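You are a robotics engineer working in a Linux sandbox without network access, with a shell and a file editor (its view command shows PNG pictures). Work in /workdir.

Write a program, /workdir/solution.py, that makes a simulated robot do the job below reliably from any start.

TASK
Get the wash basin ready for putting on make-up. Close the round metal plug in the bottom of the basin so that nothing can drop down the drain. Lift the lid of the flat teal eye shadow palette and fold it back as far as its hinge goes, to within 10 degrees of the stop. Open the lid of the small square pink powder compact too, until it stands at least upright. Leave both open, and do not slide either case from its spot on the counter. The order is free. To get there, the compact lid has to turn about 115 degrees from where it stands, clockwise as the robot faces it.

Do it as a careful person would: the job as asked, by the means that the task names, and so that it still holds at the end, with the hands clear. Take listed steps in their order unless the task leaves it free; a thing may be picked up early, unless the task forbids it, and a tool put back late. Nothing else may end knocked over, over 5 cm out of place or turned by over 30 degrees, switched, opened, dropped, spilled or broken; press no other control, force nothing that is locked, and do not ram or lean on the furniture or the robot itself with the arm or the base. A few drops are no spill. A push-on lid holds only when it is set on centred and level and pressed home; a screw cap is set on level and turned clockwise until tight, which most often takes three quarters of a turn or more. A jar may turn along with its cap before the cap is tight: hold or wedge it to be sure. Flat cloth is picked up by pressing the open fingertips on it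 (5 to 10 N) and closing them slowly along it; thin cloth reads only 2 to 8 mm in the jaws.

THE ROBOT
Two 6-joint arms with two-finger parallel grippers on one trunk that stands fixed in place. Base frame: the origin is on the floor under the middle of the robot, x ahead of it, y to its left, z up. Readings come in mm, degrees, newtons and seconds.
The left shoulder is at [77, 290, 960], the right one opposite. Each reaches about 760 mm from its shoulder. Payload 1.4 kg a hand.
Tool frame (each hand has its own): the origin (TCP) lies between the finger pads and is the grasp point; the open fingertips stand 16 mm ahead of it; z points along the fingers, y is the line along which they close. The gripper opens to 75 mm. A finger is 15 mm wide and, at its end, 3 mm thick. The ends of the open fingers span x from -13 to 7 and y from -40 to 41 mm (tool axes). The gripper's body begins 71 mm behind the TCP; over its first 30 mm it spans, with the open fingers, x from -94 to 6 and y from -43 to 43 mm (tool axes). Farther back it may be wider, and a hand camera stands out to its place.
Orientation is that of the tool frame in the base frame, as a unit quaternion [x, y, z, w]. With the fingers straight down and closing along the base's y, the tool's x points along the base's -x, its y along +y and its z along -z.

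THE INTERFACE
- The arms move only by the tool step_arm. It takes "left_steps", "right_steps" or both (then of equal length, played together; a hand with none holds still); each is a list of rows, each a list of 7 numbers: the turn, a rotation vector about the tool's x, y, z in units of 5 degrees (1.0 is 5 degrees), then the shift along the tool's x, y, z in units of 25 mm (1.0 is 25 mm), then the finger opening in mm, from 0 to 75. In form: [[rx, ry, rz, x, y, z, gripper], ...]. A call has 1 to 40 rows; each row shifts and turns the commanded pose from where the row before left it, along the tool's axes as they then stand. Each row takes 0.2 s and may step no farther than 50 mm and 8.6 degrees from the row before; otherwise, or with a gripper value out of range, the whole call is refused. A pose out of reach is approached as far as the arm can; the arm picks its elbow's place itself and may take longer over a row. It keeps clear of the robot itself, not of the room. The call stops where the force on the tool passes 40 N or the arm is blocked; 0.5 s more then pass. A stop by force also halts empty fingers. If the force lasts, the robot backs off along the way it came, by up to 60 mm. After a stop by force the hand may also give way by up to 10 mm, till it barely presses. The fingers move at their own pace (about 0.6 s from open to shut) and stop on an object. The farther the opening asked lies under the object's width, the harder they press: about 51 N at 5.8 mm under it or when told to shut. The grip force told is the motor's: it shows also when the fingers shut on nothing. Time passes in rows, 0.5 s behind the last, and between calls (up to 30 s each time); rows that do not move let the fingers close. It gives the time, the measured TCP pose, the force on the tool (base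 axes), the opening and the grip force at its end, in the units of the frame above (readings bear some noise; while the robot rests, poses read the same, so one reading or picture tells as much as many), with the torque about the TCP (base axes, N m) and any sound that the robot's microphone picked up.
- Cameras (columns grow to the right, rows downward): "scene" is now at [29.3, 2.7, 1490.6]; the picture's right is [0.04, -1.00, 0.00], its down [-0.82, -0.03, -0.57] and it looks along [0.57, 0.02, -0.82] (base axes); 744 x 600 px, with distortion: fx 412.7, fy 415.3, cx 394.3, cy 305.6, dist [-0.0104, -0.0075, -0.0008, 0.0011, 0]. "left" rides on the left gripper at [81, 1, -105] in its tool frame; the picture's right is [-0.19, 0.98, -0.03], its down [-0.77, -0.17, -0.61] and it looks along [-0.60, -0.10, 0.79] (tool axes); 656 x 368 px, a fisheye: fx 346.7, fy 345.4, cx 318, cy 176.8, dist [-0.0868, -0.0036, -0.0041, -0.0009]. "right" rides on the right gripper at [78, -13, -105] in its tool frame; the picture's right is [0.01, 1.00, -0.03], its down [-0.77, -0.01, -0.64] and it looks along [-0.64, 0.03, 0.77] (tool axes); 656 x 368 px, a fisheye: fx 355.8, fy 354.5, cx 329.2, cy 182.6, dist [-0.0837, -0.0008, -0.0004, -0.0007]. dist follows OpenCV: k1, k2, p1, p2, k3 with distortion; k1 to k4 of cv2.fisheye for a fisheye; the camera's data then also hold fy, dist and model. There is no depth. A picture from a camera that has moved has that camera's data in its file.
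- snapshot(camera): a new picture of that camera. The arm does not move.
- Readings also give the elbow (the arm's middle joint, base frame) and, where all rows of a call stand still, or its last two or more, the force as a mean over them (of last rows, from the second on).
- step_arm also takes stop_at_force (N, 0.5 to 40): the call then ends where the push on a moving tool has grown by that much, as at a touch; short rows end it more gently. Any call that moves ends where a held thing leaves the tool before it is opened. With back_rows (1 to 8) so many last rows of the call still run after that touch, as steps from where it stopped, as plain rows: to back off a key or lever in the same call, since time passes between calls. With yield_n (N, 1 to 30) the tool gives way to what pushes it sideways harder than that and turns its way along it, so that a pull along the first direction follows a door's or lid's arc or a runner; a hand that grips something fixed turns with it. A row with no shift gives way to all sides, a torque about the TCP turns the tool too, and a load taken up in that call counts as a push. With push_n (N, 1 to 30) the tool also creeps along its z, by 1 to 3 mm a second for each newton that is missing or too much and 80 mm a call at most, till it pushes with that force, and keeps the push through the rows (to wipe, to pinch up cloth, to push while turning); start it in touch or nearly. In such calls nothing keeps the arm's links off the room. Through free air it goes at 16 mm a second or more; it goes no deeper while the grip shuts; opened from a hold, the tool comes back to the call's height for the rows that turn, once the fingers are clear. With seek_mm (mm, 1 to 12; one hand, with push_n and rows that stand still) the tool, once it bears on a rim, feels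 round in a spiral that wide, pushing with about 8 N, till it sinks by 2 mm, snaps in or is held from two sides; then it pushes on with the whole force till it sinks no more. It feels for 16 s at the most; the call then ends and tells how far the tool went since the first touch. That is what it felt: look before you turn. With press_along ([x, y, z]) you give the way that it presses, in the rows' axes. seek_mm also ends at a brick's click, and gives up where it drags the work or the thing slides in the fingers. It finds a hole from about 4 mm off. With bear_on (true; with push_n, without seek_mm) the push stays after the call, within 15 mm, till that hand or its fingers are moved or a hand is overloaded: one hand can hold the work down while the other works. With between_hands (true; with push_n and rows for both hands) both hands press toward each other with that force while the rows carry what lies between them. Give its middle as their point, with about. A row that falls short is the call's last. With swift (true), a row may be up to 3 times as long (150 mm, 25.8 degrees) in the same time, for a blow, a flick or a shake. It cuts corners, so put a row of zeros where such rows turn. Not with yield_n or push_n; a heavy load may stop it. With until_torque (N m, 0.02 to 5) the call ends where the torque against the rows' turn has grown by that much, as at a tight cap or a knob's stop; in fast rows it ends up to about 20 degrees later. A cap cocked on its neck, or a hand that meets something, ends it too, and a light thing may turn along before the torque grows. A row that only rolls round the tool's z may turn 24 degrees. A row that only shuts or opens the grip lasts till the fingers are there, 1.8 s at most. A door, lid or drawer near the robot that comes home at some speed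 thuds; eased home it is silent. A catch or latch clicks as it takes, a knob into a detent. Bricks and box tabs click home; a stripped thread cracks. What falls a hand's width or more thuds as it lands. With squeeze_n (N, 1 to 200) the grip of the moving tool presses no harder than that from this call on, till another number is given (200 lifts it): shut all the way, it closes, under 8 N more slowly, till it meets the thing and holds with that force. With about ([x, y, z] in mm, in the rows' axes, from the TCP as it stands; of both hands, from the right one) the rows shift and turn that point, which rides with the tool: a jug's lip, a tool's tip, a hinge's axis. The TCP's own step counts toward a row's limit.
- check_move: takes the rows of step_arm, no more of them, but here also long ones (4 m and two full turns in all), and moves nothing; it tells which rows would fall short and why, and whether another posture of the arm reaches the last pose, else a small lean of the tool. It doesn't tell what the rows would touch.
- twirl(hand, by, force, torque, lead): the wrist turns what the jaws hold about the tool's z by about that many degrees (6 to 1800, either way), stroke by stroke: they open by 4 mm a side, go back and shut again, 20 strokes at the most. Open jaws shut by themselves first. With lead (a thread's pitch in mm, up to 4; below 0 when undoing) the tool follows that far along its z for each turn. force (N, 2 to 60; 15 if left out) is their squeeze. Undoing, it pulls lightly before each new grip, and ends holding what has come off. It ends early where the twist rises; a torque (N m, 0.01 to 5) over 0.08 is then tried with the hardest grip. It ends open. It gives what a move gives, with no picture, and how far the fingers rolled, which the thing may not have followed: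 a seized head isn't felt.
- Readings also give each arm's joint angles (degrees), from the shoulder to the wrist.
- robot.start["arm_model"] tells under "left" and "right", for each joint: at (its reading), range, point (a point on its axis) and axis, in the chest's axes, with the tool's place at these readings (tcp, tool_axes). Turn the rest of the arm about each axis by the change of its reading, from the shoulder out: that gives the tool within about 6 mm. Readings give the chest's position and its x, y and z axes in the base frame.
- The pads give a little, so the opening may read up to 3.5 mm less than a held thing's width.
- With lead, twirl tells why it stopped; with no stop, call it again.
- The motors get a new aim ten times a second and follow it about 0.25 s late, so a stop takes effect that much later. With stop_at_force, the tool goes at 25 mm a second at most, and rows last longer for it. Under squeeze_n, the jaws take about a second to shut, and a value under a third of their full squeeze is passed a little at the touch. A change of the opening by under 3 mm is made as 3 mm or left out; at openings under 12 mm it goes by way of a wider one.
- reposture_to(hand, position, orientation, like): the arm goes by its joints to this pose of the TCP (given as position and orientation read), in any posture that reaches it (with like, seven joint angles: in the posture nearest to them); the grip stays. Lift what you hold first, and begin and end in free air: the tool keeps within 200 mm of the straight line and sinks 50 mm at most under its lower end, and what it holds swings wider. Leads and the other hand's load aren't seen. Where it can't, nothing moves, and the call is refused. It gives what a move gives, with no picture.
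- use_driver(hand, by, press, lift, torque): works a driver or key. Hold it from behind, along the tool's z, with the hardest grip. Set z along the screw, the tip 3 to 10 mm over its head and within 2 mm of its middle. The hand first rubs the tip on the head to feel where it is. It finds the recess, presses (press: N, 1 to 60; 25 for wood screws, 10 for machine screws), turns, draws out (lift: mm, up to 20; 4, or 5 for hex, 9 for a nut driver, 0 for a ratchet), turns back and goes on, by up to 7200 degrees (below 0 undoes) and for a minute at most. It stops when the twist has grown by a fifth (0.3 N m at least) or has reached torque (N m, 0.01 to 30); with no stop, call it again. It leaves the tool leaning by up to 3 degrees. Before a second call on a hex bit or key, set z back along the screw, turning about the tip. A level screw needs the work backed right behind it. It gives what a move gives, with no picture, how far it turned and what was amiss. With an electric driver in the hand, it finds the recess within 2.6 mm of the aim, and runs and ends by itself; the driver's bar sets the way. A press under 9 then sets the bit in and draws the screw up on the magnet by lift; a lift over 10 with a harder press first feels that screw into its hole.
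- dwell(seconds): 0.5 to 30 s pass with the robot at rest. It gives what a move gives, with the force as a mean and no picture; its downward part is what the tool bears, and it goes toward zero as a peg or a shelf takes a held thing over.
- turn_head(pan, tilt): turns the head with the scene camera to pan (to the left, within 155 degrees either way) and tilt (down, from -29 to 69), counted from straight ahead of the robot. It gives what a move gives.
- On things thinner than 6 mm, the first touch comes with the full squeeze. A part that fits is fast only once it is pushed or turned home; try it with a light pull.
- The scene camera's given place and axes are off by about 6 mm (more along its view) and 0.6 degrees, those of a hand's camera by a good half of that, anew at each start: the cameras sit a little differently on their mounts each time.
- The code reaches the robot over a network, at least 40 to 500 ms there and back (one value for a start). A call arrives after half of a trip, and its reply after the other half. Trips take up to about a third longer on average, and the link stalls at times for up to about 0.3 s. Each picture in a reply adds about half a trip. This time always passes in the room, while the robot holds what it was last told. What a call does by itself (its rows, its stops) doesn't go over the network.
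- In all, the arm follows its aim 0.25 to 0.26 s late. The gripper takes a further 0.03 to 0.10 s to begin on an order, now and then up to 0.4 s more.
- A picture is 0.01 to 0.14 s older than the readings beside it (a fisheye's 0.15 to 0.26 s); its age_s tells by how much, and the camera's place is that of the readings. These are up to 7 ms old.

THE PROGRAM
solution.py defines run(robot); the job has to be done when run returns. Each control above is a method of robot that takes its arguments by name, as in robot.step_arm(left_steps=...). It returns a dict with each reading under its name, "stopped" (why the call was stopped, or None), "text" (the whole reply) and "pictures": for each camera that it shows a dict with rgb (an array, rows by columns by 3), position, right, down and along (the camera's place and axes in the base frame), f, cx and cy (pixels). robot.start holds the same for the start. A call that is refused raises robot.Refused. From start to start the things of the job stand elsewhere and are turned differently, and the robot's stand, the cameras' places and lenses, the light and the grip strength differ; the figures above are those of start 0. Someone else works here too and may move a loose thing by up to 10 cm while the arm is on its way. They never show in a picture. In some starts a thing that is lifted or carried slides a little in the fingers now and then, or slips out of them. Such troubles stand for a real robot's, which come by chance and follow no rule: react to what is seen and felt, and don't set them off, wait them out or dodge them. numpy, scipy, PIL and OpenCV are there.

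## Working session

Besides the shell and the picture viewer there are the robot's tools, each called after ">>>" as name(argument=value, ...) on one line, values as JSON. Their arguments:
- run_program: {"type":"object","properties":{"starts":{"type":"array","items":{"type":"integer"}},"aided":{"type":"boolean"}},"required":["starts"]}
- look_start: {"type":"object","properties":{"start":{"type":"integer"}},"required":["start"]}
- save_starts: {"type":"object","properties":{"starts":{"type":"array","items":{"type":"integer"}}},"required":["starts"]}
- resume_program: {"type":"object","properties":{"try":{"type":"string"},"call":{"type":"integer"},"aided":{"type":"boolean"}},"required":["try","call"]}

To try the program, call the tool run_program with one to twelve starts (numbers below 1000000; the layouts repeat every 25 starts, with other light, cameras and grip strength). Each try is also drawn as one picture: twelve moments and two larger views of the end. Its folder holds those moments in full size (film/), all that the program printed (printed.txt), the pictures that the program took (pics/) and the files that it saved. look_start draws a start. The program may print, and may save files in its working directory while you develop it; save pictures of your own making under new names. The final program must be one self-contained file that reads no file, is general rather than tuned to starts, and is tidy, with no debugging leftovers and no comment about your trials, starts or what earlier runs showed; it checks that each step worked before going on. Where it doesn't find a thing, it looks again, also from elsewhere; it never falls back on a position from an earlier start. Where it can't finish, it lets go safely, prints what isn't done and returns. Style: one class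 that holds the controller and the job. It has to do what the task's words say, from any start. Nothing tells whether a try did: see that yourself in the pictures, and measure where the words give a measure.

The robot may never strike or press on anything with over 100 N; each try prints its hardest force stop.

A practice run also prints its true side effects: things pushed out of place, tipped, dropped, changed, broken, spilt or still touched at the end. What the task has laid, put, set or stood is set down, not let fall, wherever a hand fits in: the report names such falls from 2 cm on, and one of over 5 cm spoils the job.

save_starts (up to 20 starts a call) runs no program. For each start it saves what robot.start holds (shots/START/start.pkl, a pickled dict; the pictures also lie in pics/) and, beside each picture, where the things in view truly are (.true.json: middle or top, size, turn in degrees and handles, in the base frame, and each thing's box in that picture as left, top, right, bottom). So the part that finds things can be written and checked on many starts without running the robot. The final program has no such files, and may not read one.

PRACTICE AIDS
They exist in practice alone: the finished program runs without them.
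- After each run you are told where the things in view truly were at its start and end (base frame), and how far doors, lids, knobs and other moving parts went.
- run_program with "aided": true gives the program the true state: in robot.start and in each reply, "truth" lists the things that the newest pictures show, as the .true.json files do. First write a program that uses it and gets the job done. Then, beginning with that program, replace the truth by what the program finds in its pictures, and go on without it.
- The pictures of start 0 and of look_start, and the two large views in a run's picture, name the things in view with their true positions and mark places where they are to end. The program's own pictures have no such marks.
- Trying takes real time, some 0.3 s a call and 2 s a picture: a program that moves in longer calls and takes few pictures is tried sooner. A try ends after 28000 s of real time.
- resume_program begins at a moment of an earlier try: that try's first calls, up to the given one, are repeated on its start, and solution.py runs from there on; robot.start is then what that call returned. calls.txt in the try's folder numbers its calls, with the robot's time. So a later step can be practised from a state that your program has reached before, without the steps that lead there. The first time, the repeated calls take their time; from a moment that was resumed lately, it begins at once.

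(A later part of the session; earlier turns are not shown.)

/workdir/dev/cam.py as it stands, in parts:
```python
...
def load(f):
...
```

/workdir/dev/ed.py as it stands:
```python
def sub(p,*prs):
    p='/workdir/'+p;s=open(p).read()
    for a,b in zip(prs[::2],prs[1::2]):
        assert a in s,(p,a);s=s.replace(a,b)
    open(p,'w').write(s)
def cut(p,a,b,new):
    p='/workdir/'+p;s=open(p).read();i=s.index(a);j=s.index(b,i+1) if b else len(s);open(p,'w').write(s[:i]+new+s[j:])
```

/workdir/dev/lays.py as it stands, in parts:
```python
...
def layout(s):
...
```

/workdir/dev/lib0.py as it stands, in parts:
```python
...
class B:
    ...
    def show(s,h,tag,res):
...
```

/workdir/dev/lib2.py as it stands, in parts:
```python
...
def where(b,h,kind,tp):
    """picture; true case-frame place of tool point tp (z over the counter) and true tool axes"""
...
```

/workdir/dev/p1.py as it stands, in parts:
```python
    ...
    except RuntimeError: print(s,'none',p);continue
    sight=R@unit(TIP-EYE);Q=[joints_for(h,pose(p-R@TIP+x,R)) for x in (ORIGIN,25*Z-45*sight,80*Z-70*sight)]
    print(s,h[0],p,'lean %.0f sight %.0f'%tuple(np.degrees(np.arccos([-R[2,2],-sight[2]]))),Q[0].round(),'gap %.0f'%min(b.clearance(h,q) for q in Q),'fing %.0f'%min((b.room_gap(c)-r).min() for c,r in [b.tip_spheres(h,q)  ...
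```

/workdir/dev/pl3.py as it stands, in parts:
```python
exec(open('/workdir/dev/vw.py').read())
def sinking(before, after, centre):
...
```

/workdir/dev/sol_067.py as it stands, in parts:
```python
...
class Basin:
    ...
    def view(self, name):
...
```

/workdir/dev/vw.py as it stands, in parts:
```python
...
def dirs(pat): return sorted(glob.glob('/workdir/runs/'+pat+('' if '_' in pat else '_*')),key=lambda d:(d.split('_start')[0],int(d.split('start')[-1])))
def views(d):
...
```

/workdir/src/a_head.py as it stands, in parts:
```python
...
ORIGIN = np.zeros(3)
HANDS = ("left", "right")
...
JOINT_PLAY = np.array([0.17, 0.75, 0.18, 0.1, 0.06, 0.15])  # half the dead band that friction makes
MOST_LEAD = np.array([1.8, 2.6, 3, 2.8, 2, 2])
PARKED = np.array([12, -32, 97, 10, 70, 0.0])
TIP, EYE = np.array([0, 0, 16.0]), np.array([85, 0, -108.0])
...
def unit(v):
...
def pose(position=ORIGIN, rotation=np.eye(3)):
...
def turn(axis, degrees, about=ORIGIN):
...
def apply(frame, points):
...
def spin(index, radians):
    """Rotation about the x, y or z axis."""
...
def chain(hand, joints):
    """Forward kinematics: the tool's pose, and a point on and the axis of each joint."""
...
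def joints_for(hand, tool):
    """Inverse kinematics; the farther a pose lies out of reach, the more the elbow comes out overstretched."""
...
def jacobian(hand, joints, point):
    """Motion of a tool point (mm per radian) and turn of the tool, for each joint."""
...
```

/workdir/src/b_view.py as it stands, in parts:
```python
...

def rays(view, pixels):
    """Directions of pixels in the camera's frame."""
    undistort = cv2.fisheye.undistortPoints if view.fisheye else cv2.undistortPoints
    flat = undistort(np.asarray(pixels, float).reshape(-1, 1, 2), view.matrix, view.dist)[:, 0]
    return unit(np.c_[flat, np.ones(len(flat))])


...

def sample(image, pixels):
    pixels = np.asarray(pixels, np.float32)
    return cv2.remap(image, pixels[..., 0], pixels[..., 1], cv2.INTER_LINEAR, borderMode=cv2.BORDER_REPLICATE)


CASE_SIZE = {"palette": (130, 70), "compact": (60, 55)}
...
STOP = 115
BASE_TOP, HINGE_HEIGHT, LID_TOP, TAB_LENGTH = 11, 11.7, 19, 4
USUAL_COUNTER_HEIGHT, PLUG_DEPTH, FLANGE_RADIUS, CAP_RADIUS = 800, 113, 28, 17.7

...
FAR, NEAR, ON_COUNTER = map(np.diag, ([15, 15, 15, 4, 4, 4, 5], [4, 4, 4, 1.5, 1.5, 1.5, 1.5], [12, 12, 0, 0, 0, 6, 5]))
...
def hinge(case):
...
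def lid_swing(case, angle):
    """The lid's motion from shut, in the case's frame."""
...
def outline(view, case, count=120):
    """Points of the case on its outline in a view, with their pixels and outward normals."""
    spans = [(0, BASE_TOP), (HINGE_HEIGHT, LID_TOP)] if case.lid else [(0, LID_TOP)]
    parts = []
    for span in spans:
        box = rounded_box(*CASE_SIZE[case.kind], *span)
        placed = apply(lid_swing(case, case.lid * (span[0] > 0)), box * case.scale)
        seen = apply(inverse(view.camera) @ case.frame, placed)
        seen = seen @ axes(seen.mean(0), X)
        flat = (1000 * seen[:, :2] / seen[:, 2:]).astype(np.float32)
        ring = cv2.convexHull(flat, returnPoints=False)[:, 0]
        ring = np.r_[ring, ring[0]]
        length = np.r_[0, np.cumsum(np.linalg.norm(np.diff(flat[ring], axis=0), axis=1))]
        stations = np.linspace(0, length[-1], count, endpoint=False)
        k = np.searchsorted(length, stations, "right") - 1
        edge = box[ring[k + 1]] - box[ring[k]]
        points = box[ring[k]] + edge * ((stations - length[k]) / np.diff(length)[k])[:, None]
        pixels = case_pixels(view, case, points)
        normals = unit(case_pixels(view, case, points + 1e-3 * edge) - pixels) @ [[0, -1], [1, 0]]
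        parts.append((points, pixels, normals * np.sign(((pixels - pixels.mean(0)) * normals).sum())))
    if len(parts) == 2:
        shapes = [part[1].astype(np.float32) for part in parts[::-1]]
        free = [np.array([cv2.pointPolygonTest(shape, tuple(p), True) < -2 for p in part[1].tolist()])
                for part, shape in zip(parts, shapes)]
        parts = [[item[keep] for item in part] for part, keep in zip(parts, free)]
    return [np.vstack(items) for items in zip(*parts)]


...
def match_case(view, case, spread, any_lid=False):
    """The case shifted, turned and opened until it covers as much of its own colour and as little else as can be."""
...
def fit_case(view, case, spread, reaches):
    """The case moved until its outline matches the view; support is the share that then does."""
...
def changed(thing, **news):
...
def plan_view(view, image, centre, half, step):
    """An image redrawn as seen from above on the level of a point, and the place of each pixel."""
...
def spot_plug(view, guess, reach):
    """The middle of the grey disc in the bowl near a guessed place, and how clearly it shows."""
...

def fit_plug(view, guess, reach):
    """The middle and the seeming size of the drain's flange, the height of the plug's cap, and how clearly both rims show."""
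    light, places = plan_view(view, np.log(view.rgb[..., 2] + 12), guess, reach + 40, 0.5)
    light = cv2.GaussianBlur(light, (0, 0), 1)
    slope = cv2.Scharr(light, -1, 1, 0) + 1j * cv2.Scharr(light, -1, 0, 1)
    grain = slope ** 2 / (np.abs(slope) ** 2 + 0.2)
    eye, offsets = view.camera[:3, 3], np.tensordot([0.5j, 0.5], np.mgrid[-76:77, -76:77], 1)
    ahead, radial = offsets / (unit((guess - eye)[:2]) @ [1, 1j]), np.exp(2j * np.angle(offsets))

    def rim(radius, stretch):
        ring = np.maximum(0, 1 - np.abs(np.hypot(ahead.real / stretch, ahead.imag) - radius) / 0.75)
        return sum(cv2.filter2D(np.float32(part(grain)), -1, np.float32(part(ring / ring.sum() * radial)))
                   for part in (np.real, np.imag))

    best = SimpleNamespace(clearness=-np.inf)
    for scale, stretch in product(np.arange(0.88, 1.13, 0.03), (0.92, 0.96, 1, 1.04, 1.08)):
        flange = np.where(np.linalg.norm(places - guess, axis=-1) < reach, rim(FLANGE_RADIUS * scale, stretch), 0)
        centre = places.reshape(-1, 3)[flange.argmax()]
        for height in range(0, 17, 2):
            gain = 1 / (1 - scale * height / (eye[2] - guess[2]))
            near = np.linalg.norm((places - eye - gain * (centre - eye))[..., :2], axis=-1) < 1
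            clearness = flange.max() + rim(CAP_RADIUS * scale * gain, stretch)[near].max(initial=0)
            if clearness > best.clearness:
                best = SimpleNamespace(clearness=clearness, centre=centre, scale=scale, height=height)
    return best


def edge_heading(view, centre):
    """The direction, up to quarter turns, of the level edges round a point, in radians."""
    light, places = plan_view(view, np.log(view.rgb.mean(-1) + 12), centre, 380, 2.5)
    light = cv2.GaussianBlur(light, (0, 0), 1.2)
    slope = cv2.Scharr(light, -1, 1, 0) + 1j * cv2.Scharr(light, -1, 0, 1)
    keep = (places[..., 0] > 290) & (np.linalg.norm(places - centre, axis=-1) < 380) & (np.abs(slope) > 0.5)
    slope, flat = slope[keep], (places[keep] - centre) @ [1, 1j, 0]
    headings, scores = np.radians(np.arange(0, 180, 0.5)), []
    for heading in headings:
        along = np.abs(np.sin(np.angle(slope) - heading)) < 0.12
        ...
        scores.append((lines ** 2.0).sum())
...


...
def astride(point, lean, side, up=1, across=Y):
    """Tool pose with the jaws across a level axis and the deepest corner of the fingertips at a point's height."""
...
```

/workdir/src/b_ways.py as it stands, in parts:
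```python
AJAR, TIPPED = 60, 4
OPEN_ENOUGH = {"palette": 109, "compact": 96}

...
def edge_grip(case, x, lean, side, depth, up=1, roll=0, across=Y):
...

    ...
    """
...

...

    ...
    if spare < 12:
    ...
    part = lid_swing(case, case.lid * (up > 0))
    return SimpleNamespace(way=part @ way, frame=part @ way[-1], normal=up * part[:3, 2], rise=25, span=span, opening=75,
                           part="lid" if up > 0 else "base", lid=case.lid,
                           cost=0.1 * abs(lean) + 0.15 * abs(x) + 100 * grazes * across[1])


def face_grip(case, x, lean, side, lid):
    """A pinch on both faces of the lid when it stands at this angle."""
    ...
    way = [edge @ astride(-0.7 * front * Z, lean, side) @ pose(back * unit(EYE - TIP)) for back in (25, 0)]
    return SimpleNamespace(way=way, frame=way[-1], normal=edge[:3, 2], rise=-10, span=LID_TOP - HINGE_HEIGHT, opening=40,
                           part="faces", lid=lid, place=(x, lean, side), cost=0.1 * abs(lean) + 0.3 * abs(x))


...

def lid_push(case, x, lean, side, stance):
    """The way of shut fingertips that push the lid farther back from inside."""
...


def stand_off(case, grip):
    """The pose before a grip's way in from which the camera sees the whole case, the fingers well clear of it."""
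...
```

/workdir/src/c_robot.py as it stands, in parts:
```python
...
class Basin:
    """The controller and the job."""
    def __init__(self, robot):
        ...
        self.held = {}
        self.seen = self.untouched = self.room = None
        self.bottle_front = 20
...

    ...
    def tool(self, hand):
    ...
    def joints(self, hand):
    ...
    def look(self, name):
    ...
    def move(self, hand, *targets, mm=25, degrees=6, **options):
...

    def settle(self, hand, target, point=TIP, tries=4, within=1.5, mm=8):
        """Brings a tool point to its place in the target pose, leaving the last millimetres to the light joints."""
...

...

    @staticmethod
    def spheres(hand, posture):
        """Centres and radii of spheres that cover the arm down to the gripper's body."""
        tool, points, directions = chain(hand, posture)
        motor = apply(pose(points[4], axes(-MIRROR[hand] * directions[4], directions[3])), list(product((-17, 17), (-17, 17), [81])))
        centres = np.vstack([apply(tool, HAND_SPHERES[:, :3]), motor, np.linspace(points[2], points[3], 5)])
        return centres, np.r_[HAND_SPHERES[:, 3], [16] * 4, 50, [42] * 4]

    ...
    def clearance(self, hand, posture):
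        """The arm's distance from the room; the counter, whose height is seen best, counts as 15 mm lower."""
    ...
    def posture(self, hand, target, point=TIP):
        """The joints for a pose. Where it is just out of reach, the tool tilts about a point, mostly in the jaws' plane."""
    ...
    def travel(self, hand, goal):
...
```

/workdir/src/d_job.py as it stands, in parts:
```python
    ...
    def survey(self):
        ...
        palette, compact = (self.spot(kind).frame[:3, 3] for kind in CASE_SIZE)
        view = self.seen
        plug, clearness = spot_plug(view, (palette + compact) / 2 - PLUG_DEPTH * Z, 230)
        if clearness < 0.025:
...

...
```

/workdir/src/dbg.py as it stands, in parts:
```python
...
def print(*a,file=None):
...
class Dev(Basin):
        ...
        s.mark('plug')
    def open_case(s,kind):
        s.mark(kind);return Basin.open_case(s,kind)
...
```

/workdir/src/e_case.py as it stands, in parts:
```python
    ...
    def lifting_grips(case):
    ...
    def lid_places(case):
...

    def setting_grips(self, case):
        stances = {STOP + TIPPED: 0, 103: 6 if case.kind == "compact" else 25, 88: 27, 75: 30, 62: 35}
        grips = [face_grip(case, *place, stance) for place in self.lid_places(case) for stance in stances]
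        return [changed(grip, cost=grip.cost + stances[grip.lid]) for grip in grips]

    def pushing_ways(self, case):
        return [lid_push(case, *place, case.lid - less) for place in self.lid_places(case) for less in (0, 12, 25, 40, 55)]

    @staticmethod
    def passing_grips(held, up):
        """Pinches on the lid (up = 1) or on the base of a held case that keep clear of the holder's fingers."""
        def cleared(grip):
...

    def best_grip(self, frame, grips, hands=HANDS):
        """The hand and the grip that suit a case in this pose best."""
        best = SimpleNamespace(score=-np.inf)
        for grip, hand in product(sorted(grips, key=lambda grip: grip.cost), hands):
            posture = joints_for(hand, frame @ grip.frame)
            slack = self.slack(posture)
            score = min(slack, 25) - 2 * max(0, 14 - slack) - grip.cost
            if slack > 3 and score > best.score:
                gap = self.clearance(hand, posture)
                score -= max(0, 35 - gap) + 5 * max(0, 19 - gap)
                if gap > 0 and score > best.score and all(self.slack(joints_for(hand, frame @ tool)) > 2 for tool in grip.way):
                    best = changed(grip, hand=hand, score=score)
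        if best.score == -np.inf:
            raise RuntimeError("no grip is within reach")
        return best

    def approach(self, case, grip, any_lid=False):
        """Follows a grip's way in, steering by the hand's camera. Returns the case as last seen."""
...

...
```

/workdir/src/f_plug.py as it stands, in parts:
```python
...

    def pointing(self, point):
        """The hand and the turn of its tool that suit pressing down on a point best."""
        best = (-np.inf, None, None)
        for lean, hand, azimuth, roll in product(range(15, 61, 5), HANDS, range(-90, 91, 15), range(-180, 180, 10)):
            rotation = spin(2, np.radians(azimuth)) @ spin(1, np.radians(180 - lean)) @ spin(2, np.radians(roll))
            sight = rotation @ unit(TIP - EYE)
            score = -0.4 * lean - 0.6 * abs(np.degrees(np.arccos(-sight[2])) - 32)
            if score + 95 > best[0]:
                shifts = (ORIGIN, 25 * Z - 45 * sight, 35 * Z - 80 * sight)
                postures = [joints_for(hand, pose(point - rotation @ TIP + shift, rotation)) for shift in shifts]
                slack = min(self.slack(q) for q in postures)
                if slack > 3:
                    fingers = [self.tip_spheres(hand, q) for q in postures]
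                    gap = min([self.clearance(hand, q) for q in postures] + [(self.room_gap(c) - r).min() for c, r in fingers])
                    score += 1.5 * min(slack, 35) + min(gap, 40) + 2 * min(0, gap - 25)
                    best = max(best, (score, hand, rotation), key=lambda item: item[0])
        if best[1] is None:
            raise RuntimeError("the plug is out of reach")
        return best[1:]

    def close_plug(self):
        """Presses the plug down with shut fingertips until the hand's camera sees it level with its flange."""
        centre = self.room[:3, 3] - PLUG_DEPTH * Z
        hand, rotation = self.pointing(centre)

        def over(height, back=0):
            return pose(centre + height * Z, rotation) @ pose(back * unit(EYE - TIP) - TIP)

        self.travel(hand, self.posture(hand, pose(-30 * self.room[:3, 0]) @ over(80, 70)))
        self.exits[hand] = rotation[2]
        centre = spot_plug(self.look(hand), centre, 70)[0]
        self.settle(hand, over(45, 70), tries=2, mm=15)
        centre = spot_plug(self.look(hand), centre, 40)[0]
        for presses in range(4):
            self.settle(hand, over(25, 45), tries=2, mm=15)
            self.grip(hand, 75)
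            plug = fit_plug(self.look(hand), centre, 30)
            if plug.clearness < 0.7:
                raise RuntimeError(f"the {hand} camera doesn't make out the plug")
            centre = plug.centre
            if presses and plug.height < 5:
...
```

```bash
cd /workdir && python - <<'P'
exec(open('dev/ed.py').read())
cut('src/b_view.py','def fit_plug','def edge_heading','''def fit_plug(view, guess):
    """The middle of the drain's flange on the level guessed, its seeming size, and how clearly its rim and the cap's show."""
    guess = spot_plug(view, guess, 70)[0]
    light, places = plan_view(view, np.log(view.rgb[..., 2] + 12), guess, 75, 0.5)
    light = cv2.GaussianBlur(light, (0, 0), 1)
    slope = cv2.Scharr(light, -1, 1, 0) + 1j * cv2.Scharr(light, -1, 0, 1)
    grain = slope ** 2 / (np.abs(slope) ** 2 + 0.2)
    offsets = np.tensordot([0.5j, 0.5], np.mgrid[-70:71, -70:71], 1)

    def rim(radius):
        ring = np.maximum(0, 1 - np.abs(np.abs(offsets) - radius) / 0.75)
        kernel = ring / ring.sum() * np.exp(2j * np.angle(offsets))
        return sum(cv2.filter2D(np.float32(part(grain)), -1, np.float32(part(kernel))) for part in (np.real, np.imag))

    eye, best = view.camera[:3, 3], SimpleNamespace(clearness=-np.inf)
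    for scale in np.arange(0.88, 1.15, 0.02):
        flange = np.where(np.linalg.norm(places - guess, axis=-1) < 38, rim(FLANGE_RADIUS * scale), 0)
        centre = places.reshape(-1, 3)[flange.argmax()]
        for height in (0, 3, 7, 11, 13, 15):
            gain = 1 / (1 - scale * height / (eye[2] - guess[2]))
            near = np.linalg.norm((places - eye - gain * (centre - eye))[..., :2], axis=-1) < 1.2
            clearness = flange.max() + rim(CAP_RADIUS * scale * gain)[near].max(initial=0)
            if clearness > best.clearness:
                best = SimpleNamespace(clearness=clearness, centre=centre, scale=scale)
    return best


def cap_drop(before, after, cap):
    """How far the plug's cap, which the first view shows at this point, has gone down in the second."""
    def patch(view, drop):
        light, places = plan_view(view, np.log(cv2.GaussianBlur(view.rgb[..., 2], (0, 0), 0.6) + 12), cap - drop * Z, 14, 1)
        return light[np.linalg.norm((places - cap)[..., :2], axis=-1) < 14]

    return max(np.arange(-3, 20, 0.5), key=lambda drop: np.corrcoef(patch(before, 0), patch(after, drop))[0, 1])


''')
sub('src/b_view.py','USUAL_COUNTER_HEIGHT, PLUG_DEPTH, FLANGE_RADIUS, CAP_RADIUS = 800, 113, 28, 17.7','USUAL_COUNTER_HEIGHT, PLUG_DEPTH, PLUG_TRAVEL, FLANGE_RADIUS, CAP_RADIUS = 800, 113, 14, 28.3, 17.9')
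cut('src/b_view.py','def rays(','def sample(','')
sub('src/a_head.py','MOST_LEAD =','JOINT_STIFFNESS = np.array([80, 80, 80, 10, 10, 10]) * 1000.0  # N mm per radian\nMOST_LEAD =')
cut('src/f_plug.py','    def pointing',None,'''    def pointing(self, point):
        """The hand and the turn of its tool that suit pressing down on a point best."""
        best = (-np.inf, None, None)
        for lean, hand, azimuth, roll in product(range(15, 61, 5), HANDS, range(-90, 91, 15), range(-180, 180, 10)):
            rotation = spin(2, np.radians(azimuth)) @ spin(1, np.radians(180 - lean)) @ spin(2, np.radians(roll))
            score = -0.4 * lean - 0.6 * np.degrees(np.arccos(rotation[2] @ unit(EYE - TIP)))
            if score + 95 > best[0]:
                shifts = (ORIGIN, 40 * Z, 20 * Z - 70 * rotation[:, 2])
                postures = [joints_for(hand, pose(point - rotation @ TIP + shift, rotation)) for shift in shifts]
                slack = min(self.slack(q) for q in postures)
                if slack > 3:
                    gap = min(self.clearance(hand, q) for q in postures)
                    score += 1.5 * min(slack, 35) + min(gap, 40) + 2 * min(0, gap - 30)
                    best = max(best, (score, hand, rotation), key=lambda item: item[0])
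        if best[1] is None:
            raise RuntimeError("the plug is out of reach")
        return best[1:]

    def press_down(self, hand, target, force):
        """Lowers the fingertips over a pose until they touch, presses and lifts them. Returns the level they got to."""
        self.settle(hand, pose(40 * Z) @ target, tries=3)
        for height in range(24, -41, -8):
            self.settle(hand, pose(height * Z) @ target, tries=1, mm=4)
            if apply(self.tool(hand), TIP)[2] > apply(target, TIP)[2] + height + 11:
                break
        q = self.joints(hand)
        bent = chain(hand, q - np.degrees(force * jacobian(hand, q, TIP)[2] / JOINT_STIFFNESS))[0]
        self.move(hand, bent, bent, mm=5)
        level = apply(self.tool(hand), TIP)[2]
        self.move(hand, self.tool(hand), pose(45 * Z) @ self.tool(hand), mm=12)
        return level

    def close_plug(self):
        """Presses on the plug with shut fingertips until the head's camera sees that it has gone all the way down."""
        centre = self.room[:3, 3] - PLUG_DEPTH * Z
        (hand, rotation), cap, drops = self.pointing(centre), centre + PLUG_TRAVEL * Z, [0]
        self.opening[hand] = 0.0
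        for force in (7, 12, 18, 26):
            for height, back in ((50, 90), (20, 70)):
                self.travel(hand, self.posture(hand, pose(centre + height * Z, rotation) @ pose(-back * Z - TIP)))
                plug = fit_plug(self.look(hand), centre)
                if plug.clearness < 0.7:
                    raise RuntimeError(f"the {hand} camera doesn't make out the plug")
                # Until the bowl has been touched, the flange's size helps to tell how far off it is.
                eye = self.seen.camera[:3, 3]
                centre = eye + (plug.centre - eye) / plug.scale ** (0.4 * (len(drops) == 1))
            centre[2] = self.press_down(hand, pose(centre, rotation) @ pose(-TIP), force)
            self.move(hand, self.aim[hand] @ pose(-80 * Z))
            self.travel(hand, PARKED)
            drops.append(cap_drop(self.first_view, self.look("scene"), cap))
            if drops[-1] > PLUG_TRAVEL - 1.2 or PLUG_TRAVEL / 2 < drops[-1] < drops[-2] + 0.7:
                return
        raise RuntimeError("the plug doesn't stay down")
''')
sub('src/d_job.py','        view = self.seen\n','        view = self.first_view = self.seen\n')
sub('src/c_robot.py','self.seen = self.untouched = self.room = None','self.seen = self.first_view = self.untouched = self.room = None')
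sub('src/dbg.py','    def open_case(s,kind):','''    def press_down(s,h,target,force):
        r=Basin.press_down(s,h,target,force);print('PRESS',h,force,'aim',apply(target,TIP),'level %.0f'%r);return r
    def open_case(s,kind):''')
open('src/dbg.py','a').write('''_drop=cap_drop
def cap_drop(*a):
    r=_drop(*a);print('DROP',r);return r
''')
P
cat > dev/o9.py <<'P'
exec(open('/workdir/dev/lays.py').read())
def sc(b,f,G,h):
    try: return b.best_grip(f,G,[h])
    except RuntimeError: return SimpleNamespace(score=np.nan,cost=0,place=(0,0,0),lid=0)
for s in range(25):
    b,(_,c)=layout(s);b.held={};o=''
    for h in HANDS:
        g=sc(b,c.frame,b.setting_grips(c),h)
        o+=' | %s lift %4.0f set %4.0f %3d'%(h[0],sc(b,c.frame,b.lifting_grips(c),h).score,g.score,g.lid)
    print('%2d'%s,o,flush=True)
P
python dev/o9.py; sed -i 's/25\*Z-45\*sight,80\*Z-70\*sight/40*Z,50*Z-90*R[:,2]/' dev/p1.py; python dev/p1.py | cut -c1-110
```

```text
 0  | l lift   23 set   24 119 | r lift   23 set    8 103
 1  | l lift   23 set   18 103 | r lift   22 set   24 119
 2  | l lift   21 set   25 119 | r lift   22 set   25 119
 3  | l lift   18 set  -16  62 | r lift   23 set   14 103
 4  | l lift   23 set   24 119 | r lift   23 set    6 103
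 5  | l lift   23 set   24 119 | r lift   23 set    7 103
 6  | l lift   23 set   25 119 | r lift   21 set   24 119
 7  | l lift   21 set   23 119 | r lift   21 set   18 103
 8  | l lift   21 set   21 119 | r lift   21 set   15 103
 9  | l lift   22 set   22 119 | r lift   23 set   -2  88
10  | l lift   22 set   -5  75 | r lift   23 set   18 103
11  | l lift   20 set   25 119 | r lift   17 set   24 119
12  | l lift   21 set   20 119 | r lift   22 set   -6  75
13  | l lift   22 set   -5  75 | r lift   23 set   -2  88
14  | l lift   21 set   -8  75 | r lift   22 set   19 119
15  | l lift   22 set   25 119 | r lift   23 set   18 103
16  | l lift   22 set   25 119 | r lift   23 set   18 103
17  | l lift   23 set   15 103 | r lift   22 set   18 119
18  | l lift   22 set   17 119 | r lift   23 set   -2  88
19  | l lift   22 set   24 119 | r lift   23 set   20 119
20  | l lift   22 set  -11  62 | r lift   22 set   -6  75
21  | l lift   23 set   24 119 | r lift   22 set  -10  62
22  | l lift   23 set    3 103 | r lift   22 set   22 119
23  | l lift  nan set  nan   0 | r lift    7 set   -1 103
24  | l lift   22 set   25 119 | r lift   23 set   18 103
0 r [ 588. -122.  684.] lean 25 sight 45 [ 27.  75.  54.  32. 106. -41.] gap 29 fing 32 2.2s
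1 l [518. 348. 686.] lean 25 sight 38 [-16.  52. 106.   0.  77.  71.] gap 28 fing 23 2.0s
2 l [694. 194. 695.] lean 25 sight 38 [  7.  82.  39.  34.  93. 106.] gap 26 fing 25 1.9s
3 r [691. -33. 679.] lean 40 sight 55 [ 23.  88.  36.  18. 105.  98.] gap 6 fing 35 1.7s
4 l [586.  -1. 694.] lean 25 sight 42 [25. 73. 56. 26. 88. 85.] gap 28 fing 28 2.0s
5 l [613. -42. 685.] lean 30 sight 48 [30. 83. 39. 28. 97. 93.] gap 21 fing 34 2.7s
6 l [532. 342. 687.] lean 25 sight 38 [-15.  54. 102.   2.  78.  73.] gap 28 fing 23 2.2s
7 r [560. -61. 677.] lean 30 sight 58 [ 33.  75.  54.  30. 112.  -6.] gap 30 fing 22 3.0s
8 l [593.  -1. 690.] lean 25 sight 42 [ 34.  75.  53.  27.  92. -86.] gap 28 fing 21 2.1s
9 r [623. -96. 685.] lean 30 sight 58 [ 26.  79.  45.  29. 102. -27.] gap 26 fing 23 2.4s
10 r [619. -71. 692.] lean 35 sight 59 [ 29.  76.  53.  20. 106. -35.] gap 19 fing 31 2.4s
11 l [495. 409. 690.] lean 25 sight 38 [-25.  52. 105.   4.  74.  62.] gap 29 fing 20 1.9s
12 l [627.  -5. 686.] lean 25 sight 42 [  30.   85.   33.   37.   84. -103.] gap 26 fing 26 2.3s
13 l [592. -40. 688.] lean 25 sight 42 [ 35.  80.  44.  31.  86. -99.] gap 28 fing 23 2.7s
14 l [608. -11. 696.] lean 25 sight 45 [ 32.  80.  41.  35.  85. -92.] gap 29 fing 21 2.6s
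15 r [ 636. -109.  686.] lean 35 sight 59 [ 25.  76.  55.  17. 104. -39.] gap 20 fing 31 2.2s
16 r [576. -60. 694.] lean 30 sight 58 [ 31.  71.  60.  23. 105. -22.] gap 27 fing 22 2.6s
17 l [489. 391. 689.] lean 25 sight 38 [-23.  50. 109.   1.  75.  64.] gap 29 fing 21 1.9s
18 l [552. -23. 694.] lean 25 sight 45 [27. 73. 55. 27. 83. 64.] gap 30 fing 21 2.0s
19 l [610. -15. 680.] lean 25 sight 42 [  32.   81.   43.   32.   85. -102.] gap 28 fing 23 2.6s
20 r [558. -75. 679.] lean 25 sight 45 [ 33.  75.  54.  33. 108. -35.] gap 29 fing 31 2.4s
21 l [555. 357. 683.] lean 25 sight 42 [-15.  58.  91.   8.  78.  62.] gap 29 fing 20 1.9s
22 l [503. 380. 684.] lean 25 sight 38 [-21.  52. 106.   1.  76.  67.] gap 29 fing 22 2.0s
23 l [700.  42. 693.] lean 40 sight 51 [19. 87. 36. 17. 93. 93.] gap 6 fing 35 1.6s
24 l [623. -31. 690.] lean 30 sight 48 [  30.   84.   36.   34.   76. -107.] gap 22 fing 32 2.5s
```

```bash
cd /workdir && cat > dev/sc2.py <<'P'
# sc2.py RUN... : lid from the head's view without a prior
exec(open('/workdir/dev/vw.py').read())
import time
S=[]
for r in sys.argv[1:]:
  for d in dirs(r):
    V=views(d)
    for v in V:
        if v.name=='scene' and hasattr(v,'guess'):
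            k=v.guess['kind'][0]+'lid';v.t0=[w.truth[k] for w in V if k in w.truth][0];S.append(v)
pickle.dump(S,open('/workdir/dev/scenes.pkl','wb'));print(len(S))
P
python dev/sc2.py 069 070
cat > dev/sc3.py <<'P'
exec(open('/workdir/dev/vw.py').read())
import time
for v in pickle.load(open('/workdir/dev/scenes.pkl','rb')):
    g=SimpleNamespace(**v.guess);t=v.truth[g.kind[0]+'lid'];t0=time.time()
    F=[fit_case(v,match_case(v,changed(g,lid=l),ON_COUNTER),np.clip(ON_COUNTER,-5,5),(5,3,3)) for l in (45,62,80,97,113)]
    f=min(F,key=lambda f:f.miss)
    e=apply(f.frame,hinge(f))-apply(g.frame,hinge(g))
    print(v.tag,g.kind[0],t['now'],'%.0f'%f.lid,(e-np.subtract(t['pivot'],v.t0['pivot']))[:2],*['%.0f:%.2f'%(f.lid,f.miss) for f in F],'%.1fs'%(time.time()-t0))
P
python dev/sc3.py
```

```text
34
0:166 c 102.8 101 [0.5 0.2] 29:1.24 76:1.03 101:0.80 101:0.80 101:0.80 1.3sTraceback (most recent call last):
  File "/workdir/dev/sc3.py", line 5, in <module>
    F=[fit_case(v,match_case(v,changed(g,lid=l),ON_COUNTER),np.clip(ON_COUNTER,-5,5),(5,3,3)) for l in (45,62,80,97,113)]
       ~~~~~~~~^^^^^^^^^^^^^^^^^^^^^^^^^^^^^^^^^^^^^^^^^^^^^^^^^^^^^^^^^^^^^^^^^^^^^^^^^^^^^^
  File "<string>", line 330, in fit_case
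  File "<string>", line 299, in find_edges
  File "<string>", line 156, in sample
cv2.error: OpenCV(4.12.0) /io/opencv/modules/imgproc/src/imgwarp.cpp:1703: error: (-215:Assertion failed) !_map1.empty() in function 'remap'
```

```bash
cd /workdir && python - <<'P'
exec(open('dev/ed.py').read())
sub('src/b_view.py','''        parts = [[item[keep] for item in part] for part, keep in zip(parts, free)]
''','''        if np.sum(free) > 20:
            parts = [[item[keep] for item in part] for part, keep in zip(parts, free)]
''')
P
python dev/sc3.py
```

```text
0:166 c 102.8 101 [0.5 0.2] 29:1.24 76:1.03 101:0.80 101:0.80 101:0.80 1.3s
2:154 c 115.0 83 [-0.9 -1.2] 73:0.58 73:0.58 83:0.13 95:0.30 113:0.16 1.3s
2:187 c 114.9 113 [-1.2 -0.3] 77:0.72 77:0.71 88:0.55 95:0.61 113:0.18 1.3s
2:327 p 115.0 62 [-2.2  2.2] 62:0.98 65:1.03 68:1.06 117:1.17 117:1.14 1.3s
4:176 c 115.0 81 [-8.6 28.8] 57:1.06 73:1.01 80:0.78 81:0.76 104:1.35 1.4s
4:182 c 115.0 81 [-8.6 28.9] 57:1.07 75:0.99 80:0.77 81:0.76 84:1.15 1.3s
6:157 c 114.9 117 [-1.3  0.2] 53:1.34 72:0.82 72:1.18 97:0.69 117:0.60 1.3s
6:336 p 115.0 111 [-2.1  1.5] 84:1.82 99:1.85 111:0.87 110:0.89 117:1.15 1.3s
7:154 c 115.0 114 [-0.7  0.6] 46:1.21 58:1.13 80:0.70 113:0.59 114:0.58 1.3s
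7:293 p 115.0 117 [-0.4  1.6] 85:1.17 93:1.16 96:1.19 96:1.18 117:1.09 1.3s
10:479 c 4.0 10 [ 19. -51.] 10:0.45 35:0.83 41:0.91 89:1.33 111:1.35 1.3s
10:640 p 114.7 117 [-0.   1.2] 80:1.21 82:1.22 86:1.21 117:0.83 117:0.83 1.3s
0:207 c 102.7 100 [-0.1 -0.1] 29:1.24 76:1.02 100:0.81 101:0.82 101:0.82 1.3s
0:355 p 65.1 63 [0.7 0.1] 63:0.72 63:0.72 63:0.72 65:0.73 112:1.29 1.3s
0:389 p 43.8 44 [-0.   1.6] 43:0.46 43:0.46 44:0.46 96:1.36 112:1.36 1.3s
0:422 p 48.9 48 [0.2 0.5] 48:0.49 48:0.50 68:1.37 90:1.30 115:1.31 1.3s
0:456 p 52.4 52 [-0.4  0.9] 52:0.49 52:0.49 52:0.49 91:1.33 112:1.34 1.3s
0:482 p 115.0 115 [0.1 0.1] 61:1.14 66:1.16 70:1.18 115:0.69 115:0.69 1.3s
10:151 c 107.2 106 [ 0.3 -0.3] 45:0.99 79:0.60 106:0.35 106:0.35 106:0.33 1.3s
10:182 c 111.1 109 [ 0.6 -0.6] 46:0.98 76:0.65 76:0.64 109:0.26 109:0.26 1.3s
10:212 c 114.9 112 [-0.4 -0.5] 48:0.93 68:0.57 112:0.24 112:0.24 113:0.24 1.3s
10:445 p 115.0 115 [1.8 1. ] 71:1.23 78:1.26 80:1.28 115:0.86 115:0.87 1.3s
12:329 c 76.5 75 [-0.2  0.3] 74:0.41 74:0.41 74:0.41 75:0.40 115:1.00 1.3s
12:352 c 76.7 75 [0.2 0.4] 75:0.43 75:0.42 75:0.42 75:0.42 116:1.01 1.3s
12:492 p 114.9 114 [-0.1  1.2] 71:1.70 103:1.24 113:1.04 114:1.02 114:1.02 1.4s
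13:257 c 90.0 87 [ 0.1 -1.2] 54:0.94 87:0.25 87:0.25 87:0.26 105:0.85 1.3s
13:283 c 93.4 90 [ 0.2 -0.9] 53:0.92 90:0.22 90:0.22 90:0.23 104:0.78 1.3s
13:316 c 97.8 95 [ 0.4 -0.2] 46:0.99 95:0.30 95:0.30 95:0.30 95:0.50 1.3s
13:498 p 115.0 114 [0.8 0.2] 1:1.11 114:1.08 114:1.08 117:1.16 117:1.16 1.3s
14:236 c 115.0 114 [-0.1 -0.6] 51:1.00 75:0.83 75:0.83 114:0.66 114:0.67 1.3s
14:371 p 114.7 117 [0.7 2. ] 85:1.86 112:1.74 117:1.49 117:1.42 117:1.45 1.4s
15:147 c 105.2 104 [0.5 1.4] 37:1.05 66:0.90 104:0.69 104:0.68 104:0.68 1.4s
15:347 p 115.0 117 [4.8 0.8] 79:1.87 98:1.86 108:1.52 117:1.28 117:1.29 1.4s
15:378 p 113.6 117 [5.6 1.6] 81:1.86 93:1.82 114:1.45 117:1.21 117:1.19 1.4s
```

```bash
cd /workdir && python - <<'P'
exec(open('dev/ed.py').read())
sub('src/b_ways.py','OPEN_ENOUGH = {"palette": 109, "compact": 96}','OPEN_ENOUGH = {"palette": 108, "compact": 94}',
'''    return SimpleNamespace(way=part @ way, frame=part @ way[-1], normal=up * part[:3, 2], rise=25, span=span, opening=75,
                           part="lid" if up > 0 else "base", lid=case.lid,''','''    return SimpleNamespace(way=part @ way, frame=part @ way[-1], later=[], normal=up * part[:3, 2], rise=25, span=span,
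                           opening=75, part="lid" if up > 0 else "base", lid=case.lid,''',
'''    return SimpleNamespace(way=way, frame=way[-1], normal=edge[:3, 2], rise=-10, span=LID_TOP - HINGE_HEIGHT, opening=40,
                           part="faces",''','''    return SimpleNamespace(way=way, frame=way[-1], later=[], normal=edge[:3, 2], rise=-10, span=LID_TOP - HINGE_HEIGHT,
                           opening=40, part="faces",''')
cut('src/b_ways.py','def lid_push','def stand_off','''def standing(case, stance, droop):
    """The motion that stands the case's lid at an angle to the counter, the base hanging down to its front edge."""
    front = Y * CASE_SIZE[case.kind][1] * case.scale / 2
    return turn(X, -droop, front) @ lid_swing(case, stance + droop - case.lid)


def lid_spread(case, x, lean, side, stance):
    """Shut fingertips that go in just over the base. As they part, one turns the lid back and the other keeps the base down."""
    rotation = face_grip(case, x, lean, side, stance).frame[:3, :3]
    end, slant = np.radians([STOP + 4 if case.kind == "palette" else STOP - 3, stance])
    sides = np.cos([end - slant, slant]) / np.sin(end)
    span = min(80, (CASE_SIZE[case.kind][1] * case.scale - 7) / sides.max())
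    _, outward, apart = spin(0, slant).T
    tip = hinge(case) + [x, span * sides[0], 1.5 + 5.5 * abs(rotation[2, 0])] + 3 * apart
    frame = pose(tip, rotation) @ pose(-TIP)
    before = pose(12 * Z) @ frame
    return SimpleNamespace(way=[before @ pose(25 * unit(EYE - TIP)), before, frame], frame=frame, normal=Z, rise=10,
                           later=[pose(share * (span - 6) / 2 * apart) @ frame for share in (0.35, 0.7, 1)],
                           opening=0, part="none", cost=0.1 * abs(lean) + 0.3 * abs(x) + 0.7 * abs(stance - 56))


def swivel_grip(case, edge, lean, degrees):
    """Open fingertips that turn the shut palette on its spot: one rests on the lid, the other lies against an edge (1 or -1)."""
    sense, depth = np.sign(degrees) * edge, CASE_SIZE[case.kind][1] * case.scale
    resting, pushing = np.array([-19 * sense, 0, LID_TOP * case.scale]), np.array([46 * sense, edge * (depth / 2 + 7), 5])
    across = unit((pushing - resting) * [1, 1, 0]) * -np.sign(degrees)
    middle = (resting + pushing) / 2
    frame = turn(np.cross(Z, pushing - resting), 10, middle) @ astride(middle, -lean, -1, across=across)
    return SimpleNamespace(way=[pose([0, 5 * edge, 24]) @ frame, pose([0, 3 * edge, 6]) @ frame, frame], frame=frame,
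                           later=[turn(Z, degrees) @ frame], normal=Z, rise=25, opening=75, part="none", degrees=degrees,
                           cost=-0.5 * abs(degrees))


''')
sub('src/b_ways.py','    _, outward, apart = spin(0, slant).T\n','    apart = spin(0, slant)[:, 2]\n')
sub('src/c_robot.py','''    def settle(self''','''    @staticmethod
    def bearing_down(hand, tool, force):
        """The aim at which the soft arm, staying in this pose, presses its fingertips down with a force."""
        q = joints_for(hand, tool)
        return chain(hand, q - np.degrees(force * jacobian(hand, q, TIP)[2] / JOINT_STIFFNESS))[0]

    def settle(self''')
sub('src/f_plug.py','''        q = self.joints(hand)
        bent = chain(hand, q - np.degrees(force * jacobian(hand, q, TIP)[2] / JOINT_STIFFNESS))[0]
        self.move(hand, bent, bent, mm=5)
''','''        self.move(hand, *[self.bearing_down(hand, self.tool(hand), force)] * 2, mm=5)
''')
cut('src/e_case.py','    def setting_grips','    @staticmethod\n    def passing_grips','''    def setting_grips(self, case):
        stances = {130: 28, STOP + TIPPED: 0, 103: 6 if case.kind == "compact" else 25, 88: 30, 75: 32, 62: 35, 53: 38, 45: 45}
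        grips = [face_grip(case, *place, stance) for place in self.lid_places(case) for stance in stances]
        return [changed(grip, cost=grip.cost + stances[grip.lid],
                        later=[standing(changed(case, lid=grip.lid), grip.lid, max(0, STOP - grip.lid)) @ grip.frame])
                for grip in grips]

    def spreading_grips(self, case):
        return [lid_spread(case, *place, stance) for place in self.lid_places(case) for stance in (44, 50, 56, 63, 70)]

''')
cut('src/e_case.py','    def best_grip','    def approach','''    def best_grip(self, frame, grips, hands=HANDS):
        """The hand and the grip that suit a case in this pose best; without any, the score is minus infinity."""
        best = SimpleNamespace(score=-np.inf)
        for grip, hand in product(sorted(grips, key=lambda grip: grip.cost), hands):
            postures = [joints_for(hand, frame @ tool) for tool in (grip.frame, *grip.later[-1:])]
            slack = min(self.slack(q) for q in postures)
            score = min(slack, 25) - 2 * max(0, 14 - slack) - grip.cost
            if slack > 3 and score > best.score:
                gap = min(self.clearance(hand, q) for q in postures)
                score -= max(0, 35 - gap) + 5 * max(0, 19 - gap)
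                if gap > 0 and score > best.score and all(self.slack(joints_for(hand, frame @ tool)) > 2 for tool in grip.way):
                    best = changed(grip, hand=hand, score=score)
        return best

''')
P
cat > dev/o10.py <<'P'
exec(open('/workdir/dev/lays.py').read())
for s in map(int,sys.argv[1:]):
    b,(c,_)=layout(s);b.held={};G=b.lifting_grips(c);o=''
    for a in (-90,-75,-60,-45,-30,-15,15,30,45,60,75,90):
        g=b.best_grip(c.frame,[swivel_grip(c,e,l,a) for e in (1,-1) for l in range(8,45,4)],['left'])
        o+=' %d:%.0f/%s'%(a,b.best_grip(c.frame@turn(Z,a),G,['left']).score,'%.0f'%(g.score+g.cost) if g.score>-999 else '-')
    print(s,'k%.2f'%c.scale,'now %.0f'%b.best_grip(c.frame,G).score,o.replace('-inf','-'))
    g=b.best_grip(c.frame,b.setting_grips(c),['left']);p=b.best_grip(c.frame,b.spreading_grips(c))
    print('    set %.0f'%g.score,getattr(g,'lid',0),getattr(g,'place',0),'spread %.0f'%p.score,flush=True)
g=swivel_grip(c,-1,40,30);print(g.frame,apply(g.frame,[[0,39,16],[0,-39,16],EYE]))
g=swivel_grip(c,1,40,-30);print(g.frame,apply(g.frame,[[0,39,16],[0,-39,16],EYE]))
P
python dev/o10.py 3 5 11 18 23 24 6 13 22 9 16 0
```

```text
3 k1.01 now -inf  -90:-7/- -75:7/- -60:17/- -45:11/- -30:-15/- -15:-/- 15:-/- 30:-/- 45:-125/- 60:-82/- 75:-58/- 90:-7/-
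    set -22 45 (0, 25, 1) spread 4
5 k1.02 now -inf  -90:12/- -75:12/- -60:-4/- -45:-4/- -30:-/- -15:-/- 15:-/- 30:-/- 45:-/- 60:-3/- 75:12/- 90:12/-
    set -40 45 (0, 15, -1) spread -inf
11 k0.96 now -inf  -90:18/- -75:18/- -60:18/- -45:12/- -30:-107/- -15:-/- 15:-112/-4 30:-10/-6 45:8/- 60:14/- 75:18/- 90:18/-
    set 25 119 (0, 0, -1) spread -inf
18 k1.05 now -inf  -90:16/- -75:15/- -60:-5/- -45:-/- -30:-/- -15:-/- 15:-/- 30:-/- 45:-27/- 60:-3/- 75:4/- 90:16/-
    set -3 130 (0, 0, -1) spread -inf
23 k1.08 now -inf  -90:18/- -75:18/- -60:17/- -45:11/- -30:-/- -15:-/- 15:-64/- 30:-5/- 45:14/- 60:16/- 75:18/- 90:18/-
    set -14 53 (0, 10, 1) spread 20
24 k0.98 now -inf  -90:-9/- -75:-1/- -60:-/- -45:-/- -30:-/- -15:-/- 15:-/- 30:-72/- 45:-6/- 60:2/- 75:1/- 90:-9/-
    set 20 119 (0, 40, -1) spread -inf
6 k0.99 now -12  -90:18/- -75:18/- -60:4/- -45:-/- -30:-115/- -15:-62/- 15:7/20 30:16/- 45:18/- 60:18/- 75:18/- 90:18/-
    set 25 119 (0, 0, -1) spread -inf
13 k1.00 now -11  -90:11/- -75:-4/- -60:-/- -45:-/- -30:-/- -15:-163/- 15:16/- 30:18/- 45:18/- 60:18/- 75:16/- 90:11/-
    set 24 119 (0, 15, -1) spread -inf
22 k1.04 now -8  -90:18/- -75:5/- -60:-/- -45:-/- -30:-/- -15:-122/- 15:10/- 30:14/- 45:18/- 60:18/- 75:18/- 90:17/-
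    set 24 119 (0, 10, -1) spread -inf
9 k1.00 now -8  -90:-/- -75:3/- -60:17/- -45:18/- -30:15/- -15:10/- 15:-/- 30:-/- 45:-/- 60:-/- 75:-/- 90:-/-
    set 21 119 (0, -40, 1) spread -inf
16 k1.00 now -14  -90:-/- -75:-/- -60:-/- -45:-/- -30:-/- -15:-/- 15:-1/- 30:3/- 45:-5/- 60:6/- 75:-/- 90:-/-
    set 20 119 (0, 50, -1) spread -inf
0 k0.99 now -1  -90:-/- -75:6/- -60:12/- -45:12/- -30:11/- -15:-4/- 15:-/- 30:-/- 45:-/- 60:-/- 75:-/- 90:-/-
    set -16 62 (0, 65, -1) spread 13
[[ -0.5   0.8  -0.2 -10.3]
 [  0.6   0.5   0.6 -31. ]
 [  0.6   0.2  -0.8  27.5]
 [  0.    0.    0.    1. ]] [[ 18.3  -0.4  22.2]
 [-46.3 -41.9   8.6]
 [-28.  -47.5 162.8]]
[[ -0.5  -0.8  -0.2 -10.3]
 [ -0.6   0.5  -0.6  31. ]
 [  0.6  -0.2  -0.8  27.5]
 [  0.    0.    0.    1. ]] [[-46.3  41.9   8.6]
 [ 18.3   0.4  22.2]
 [-28.   47.5 162.8]]
```

```bash
cd /workdir && python - <<'P'
exec(open('dev/ed.py').read())
sub('src/b_ways.py','sense, depth = np.sign(degrees) * edge,','sense, depth = -np.sign(degrees) * edge,','* [1, 1, 0]) * -np.sign(degrees)','* [1, 1, 0]) * np.sign(degrees)')
P
python dev/o10.py 3 5 11 18 23 24 6 13 22 9 16 | grep -v ' set '
```

```text
3 k1.01 now -inf  -90:-7/- -75:7/- -60:17/- -45:11/- -30:-15/- -15:-/- 15:-/- 30:-/- 45:-125/- 60:-82/- 75:-58/- 90:-7/-
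5 k1.02 now -inf  -90:12/- -75:12/- -60:-4/- -45:-4/- -30:-/- -15:-/- 15:-/- 30:-/- 45:-/- 60:-3/- 75:12/- 90:12/-
11 k0.96 now -inf  -90:18/- -75:18/- -60:18/- -45:12/- -30:-107/- -15:-/- 15:-112/- 30:-10/- 45:8/- 60:14/- 75:18/- 90:18/-
18 k1.05 now -inf  -90:16/- -75:15/- -60:-5/- -45:-/- -30:-/- -15:-/- 15:-/- 30:-/- 45:-27/- 60:-3/- 75:4/- 90:16/-
23 k1.08 now -inf  -90:18/- -75:18/- -60:17/- -45:11/- -30:-/- -15:-/- 15:-64/- 30:-5/- 45:14/- 60:16/- 75:18/- 90:18/-
24 k0.98 now -inf  -90:-9/- -75:-1/- -60:-/- -45:-/- -30:-/- -15:-/- 15:-/- 30:-72/- 45:-6/- 60:2/- 75:1/- 90:-9/-
6 k0.99 now -12  -90:18/- -75:18/- -60:4/- -45:-/- -30:-115/- -15:-62/19 15:7/- 30:16/- 45:18/- 60:18/- 75:18/- 90:18/-
13 k1.00 now -11  -90:11/- -75:-4/- -60:-/- -45:-/- -30:-/- -15:-163/- 15:16/- 30:18/- 45:18/- 60:18/- 75:16/- 90:11/-
22 k1.04 now -8  -90:18/- -75:5/- -60:-/- -45:-/- -30:-/-3 -15:-122/13 15:10/- 30:14/- 45:18/- 60:18/- 75:18/- 90:17/-
9 k1.00 now -8  -90:-/- -75:3/- -60:17/- -45:18/- -30:15/- -15:10/- 15:-/- 30:-/- 45:-/- 60:-/- 75:-/- 90:-/-
16 k1.00 now -14  -90:-/- -75:-/- -60:-/- -45:-/- -30:-/- -15:-/- 15:-1/- 30:3/- 45:-5/- 60:6/- 75:-/- 90:-/-
[[  0.5   0.8   0.2  10.2]
 [  0.6  -0.5   0.6 -31.1]
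 [  0.6  -0.2  -0.8  27.6]
 [  0.    0.    0.    1. ]] [[ 46.3 -42.2   8.7]
 [-18.2  -0.5  22.3]
 [ 27.9 -47.7 162.8]]
[[ 0.5 -0.8  0.2 10.2]
 [-0.6 -0.5 -0.6 31.1]
 [ 0.6  0.2 -0.8 27.6]
 [ 0.   0.   0.   1. ]] [[-18.2   0.5  22.3]
 [ 46.3  42.2   8.7]
 [ 27.9  47.7 162.8]]
```

```bash
cd /workdir && cat > dev/o11.py <<'P'
exec(open('/workdir/dev/lays.py').read())
for s,e,a in ((3,1,-45),(23,1,45),(23,1,-45),(5,1,60),(11,-1,45),(11,-1,-45),(18,-1,-60),(24,-1,45)):
    b,(c,_)=layout(s);b.held={}
    for l in (20,32,44):
        g=swivel_grip(c,e,l,a);o=''
        for t in (0,a/2,a):
            q=joints_for('left',c.frame@turn(Z,t)@g.frame);o+=' | %s s%.0f c%.0f'%(q.round().astype(int),b.slack(q),b.clearance('left',q))
        print(s,a,l,o)
P
python dev/o11.py
```

```text
3 -45 20  | [  12   47   82   31  100 -127] s-9 c-9 | [   6   44   88   26   90 -153] s-35 c-10 | [   0   47   83   31   79 -180] s-62 c-30
3 -45 32  | [  15   46   91   16  111 -125] s-7 c12 | [   8   41  102    4   96 -152] s-34 c0 | [   0   42  100    6   80 -177] s-59 c-29
3 -45 44  | [  18   47   98    2  123 -126] s-8 c22 | [  10   42  112  -17  104 -152] s-34 c5 | [   1   42  112  -18   81 -175] s-57 c-26
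23 45 20  | [  3  43  87  29  94 164] s-46 c49 | [   9   48   76   38  104 -170] s-52 c65 | [  12   61   51   58  110 -143] s-25 c65
23 45 32  | [  2  39 102   6  90 162] s-44 c43 | [   9   42   95   13  106 -172] s-54 c44 | [  14   53   74   34  118 -145] s-27 c44
23 45 44  | [  0  39 114 -17  85 161] s-43 c21 | [   9   41  108  -12  107 -176] s-58 c21 | [  16   50   89   11  125 -150] s-32 c21
23 -45 20  | [   8   47   78   36  103 -120] s-2 c26 | [   3   43   87   28   93 -146] s-28 c20 | [  -3   44   84   31   82 -173] s-55 c13
23 -45 32  | [  12   46   86   24  114 -118] s-0 c44 | [   6   40  100    8  101 -145] s-27 c37 | [  -2   39  101    7   84 -171] s-53 c17
23 -45 44  | [  15   48   91   12  126 -118] s-0 c21 | [   8   40  110  -12  109 -146] s-28 c21 | [  -1   39  113  -17   87 -169] s-51 c21
5 60 20  | [  7  96 -16  78  87 144] s-26 c60 | [ 13 100 -24  84 100 178] s-60 c57 | [  18  114  -51  106  110 -147] s-82 c43
5 60 32  | [  5  69  45  34  79 144] s-26 c44 | [ 13  69  45  34  99 176] s-58 c44 | [  19  107  -32   84  116 -150] s-41 c52
5 60 44  | [  3  65  63  11  70 145] s-27 c22 | [ 13  62  69   5  98 174] s-56 c22 | [  20   95    0   52  122 -155] s-37 c37
11 45 20  | [-39  39  93  27  99 176] s-58 c62 | [ -34   47   80   40  108 -157] s-39 c43 | [ -32   61   52   62  112 -131] s-13 c21
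11 45 32  | [-40  35 109   3  98 174] s-56 c59 | [ -33   41   97   16  112 -160] s-42 c59 | [ -29   54   71   42  121 -132] s-14 c52
11 45 44  | [-41  36 121 -21  96 172] s-54 c36 | [ -32   41  110   -8  117 -164] s-46 c36 | [ -27   52   84   22  131 -135] s-17 c47
11 -45 20  | [ -35   44   85   34  105 -113] s5 c22 | [ -41   38   95   25   95 -140] s-22 c4 | [ -47   38   96   24   84 -166] s-48 c-9
11 -45 32  | [ -31   45   90   25  117 -111] s7 c53 | [ -38   37  107    7  105 -138] s-20 c34 | [ -46   35  111    1   88 -164] s-46 c16
11 -45 44  | [ -28   47   93   16  130 -110] s8 c49 | [ -35   38  114  -12  114 -139] s-21 c20 | [ -44   36  121  -22   92 -163] s-45 c20
18 -60 20  | [  18  105  -35   89   99 -131] s-46 c51 | [  11  102  -29   85   85 -164] s-46 c50 | [  6 111 -48 101  74 162] s-74 c43
18 -60 32  | [  20   99  -17   70  109 -130] s-19 c55 | [  13   74   34   39   89 -163] s-45 c30 | [  5 102 -24  75  70 165] s-47 c38
18 -60 44  | [  22   81   27   37  119 -132] s-14 c51 | [  14   65   62    9   94 -162] s-44 c21 | [  5  75  39  26  67 169] s-51 c15
24 45 20  | [ 12 103 -31  87  98 172] s-54 c53 | [  16  111  -46  100  106 -162] s-70 c44 | [  18  120  -64  117  111 -136] s-119 c33
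24 45 32  | [ 11  75  34  39  96 170] s-52 c55 | [  17  101  -22   73  110 -165] s-47 c54 | [  20  116  -51   99  120 -139] s-83 c27
24 45 44  | [ 11  65  62   8  93 169] s-51 c21 | [  17   74   42   24  113 -169] s-51 c37 | [  21  112  -37   78  128 -144] s-50 c32
```

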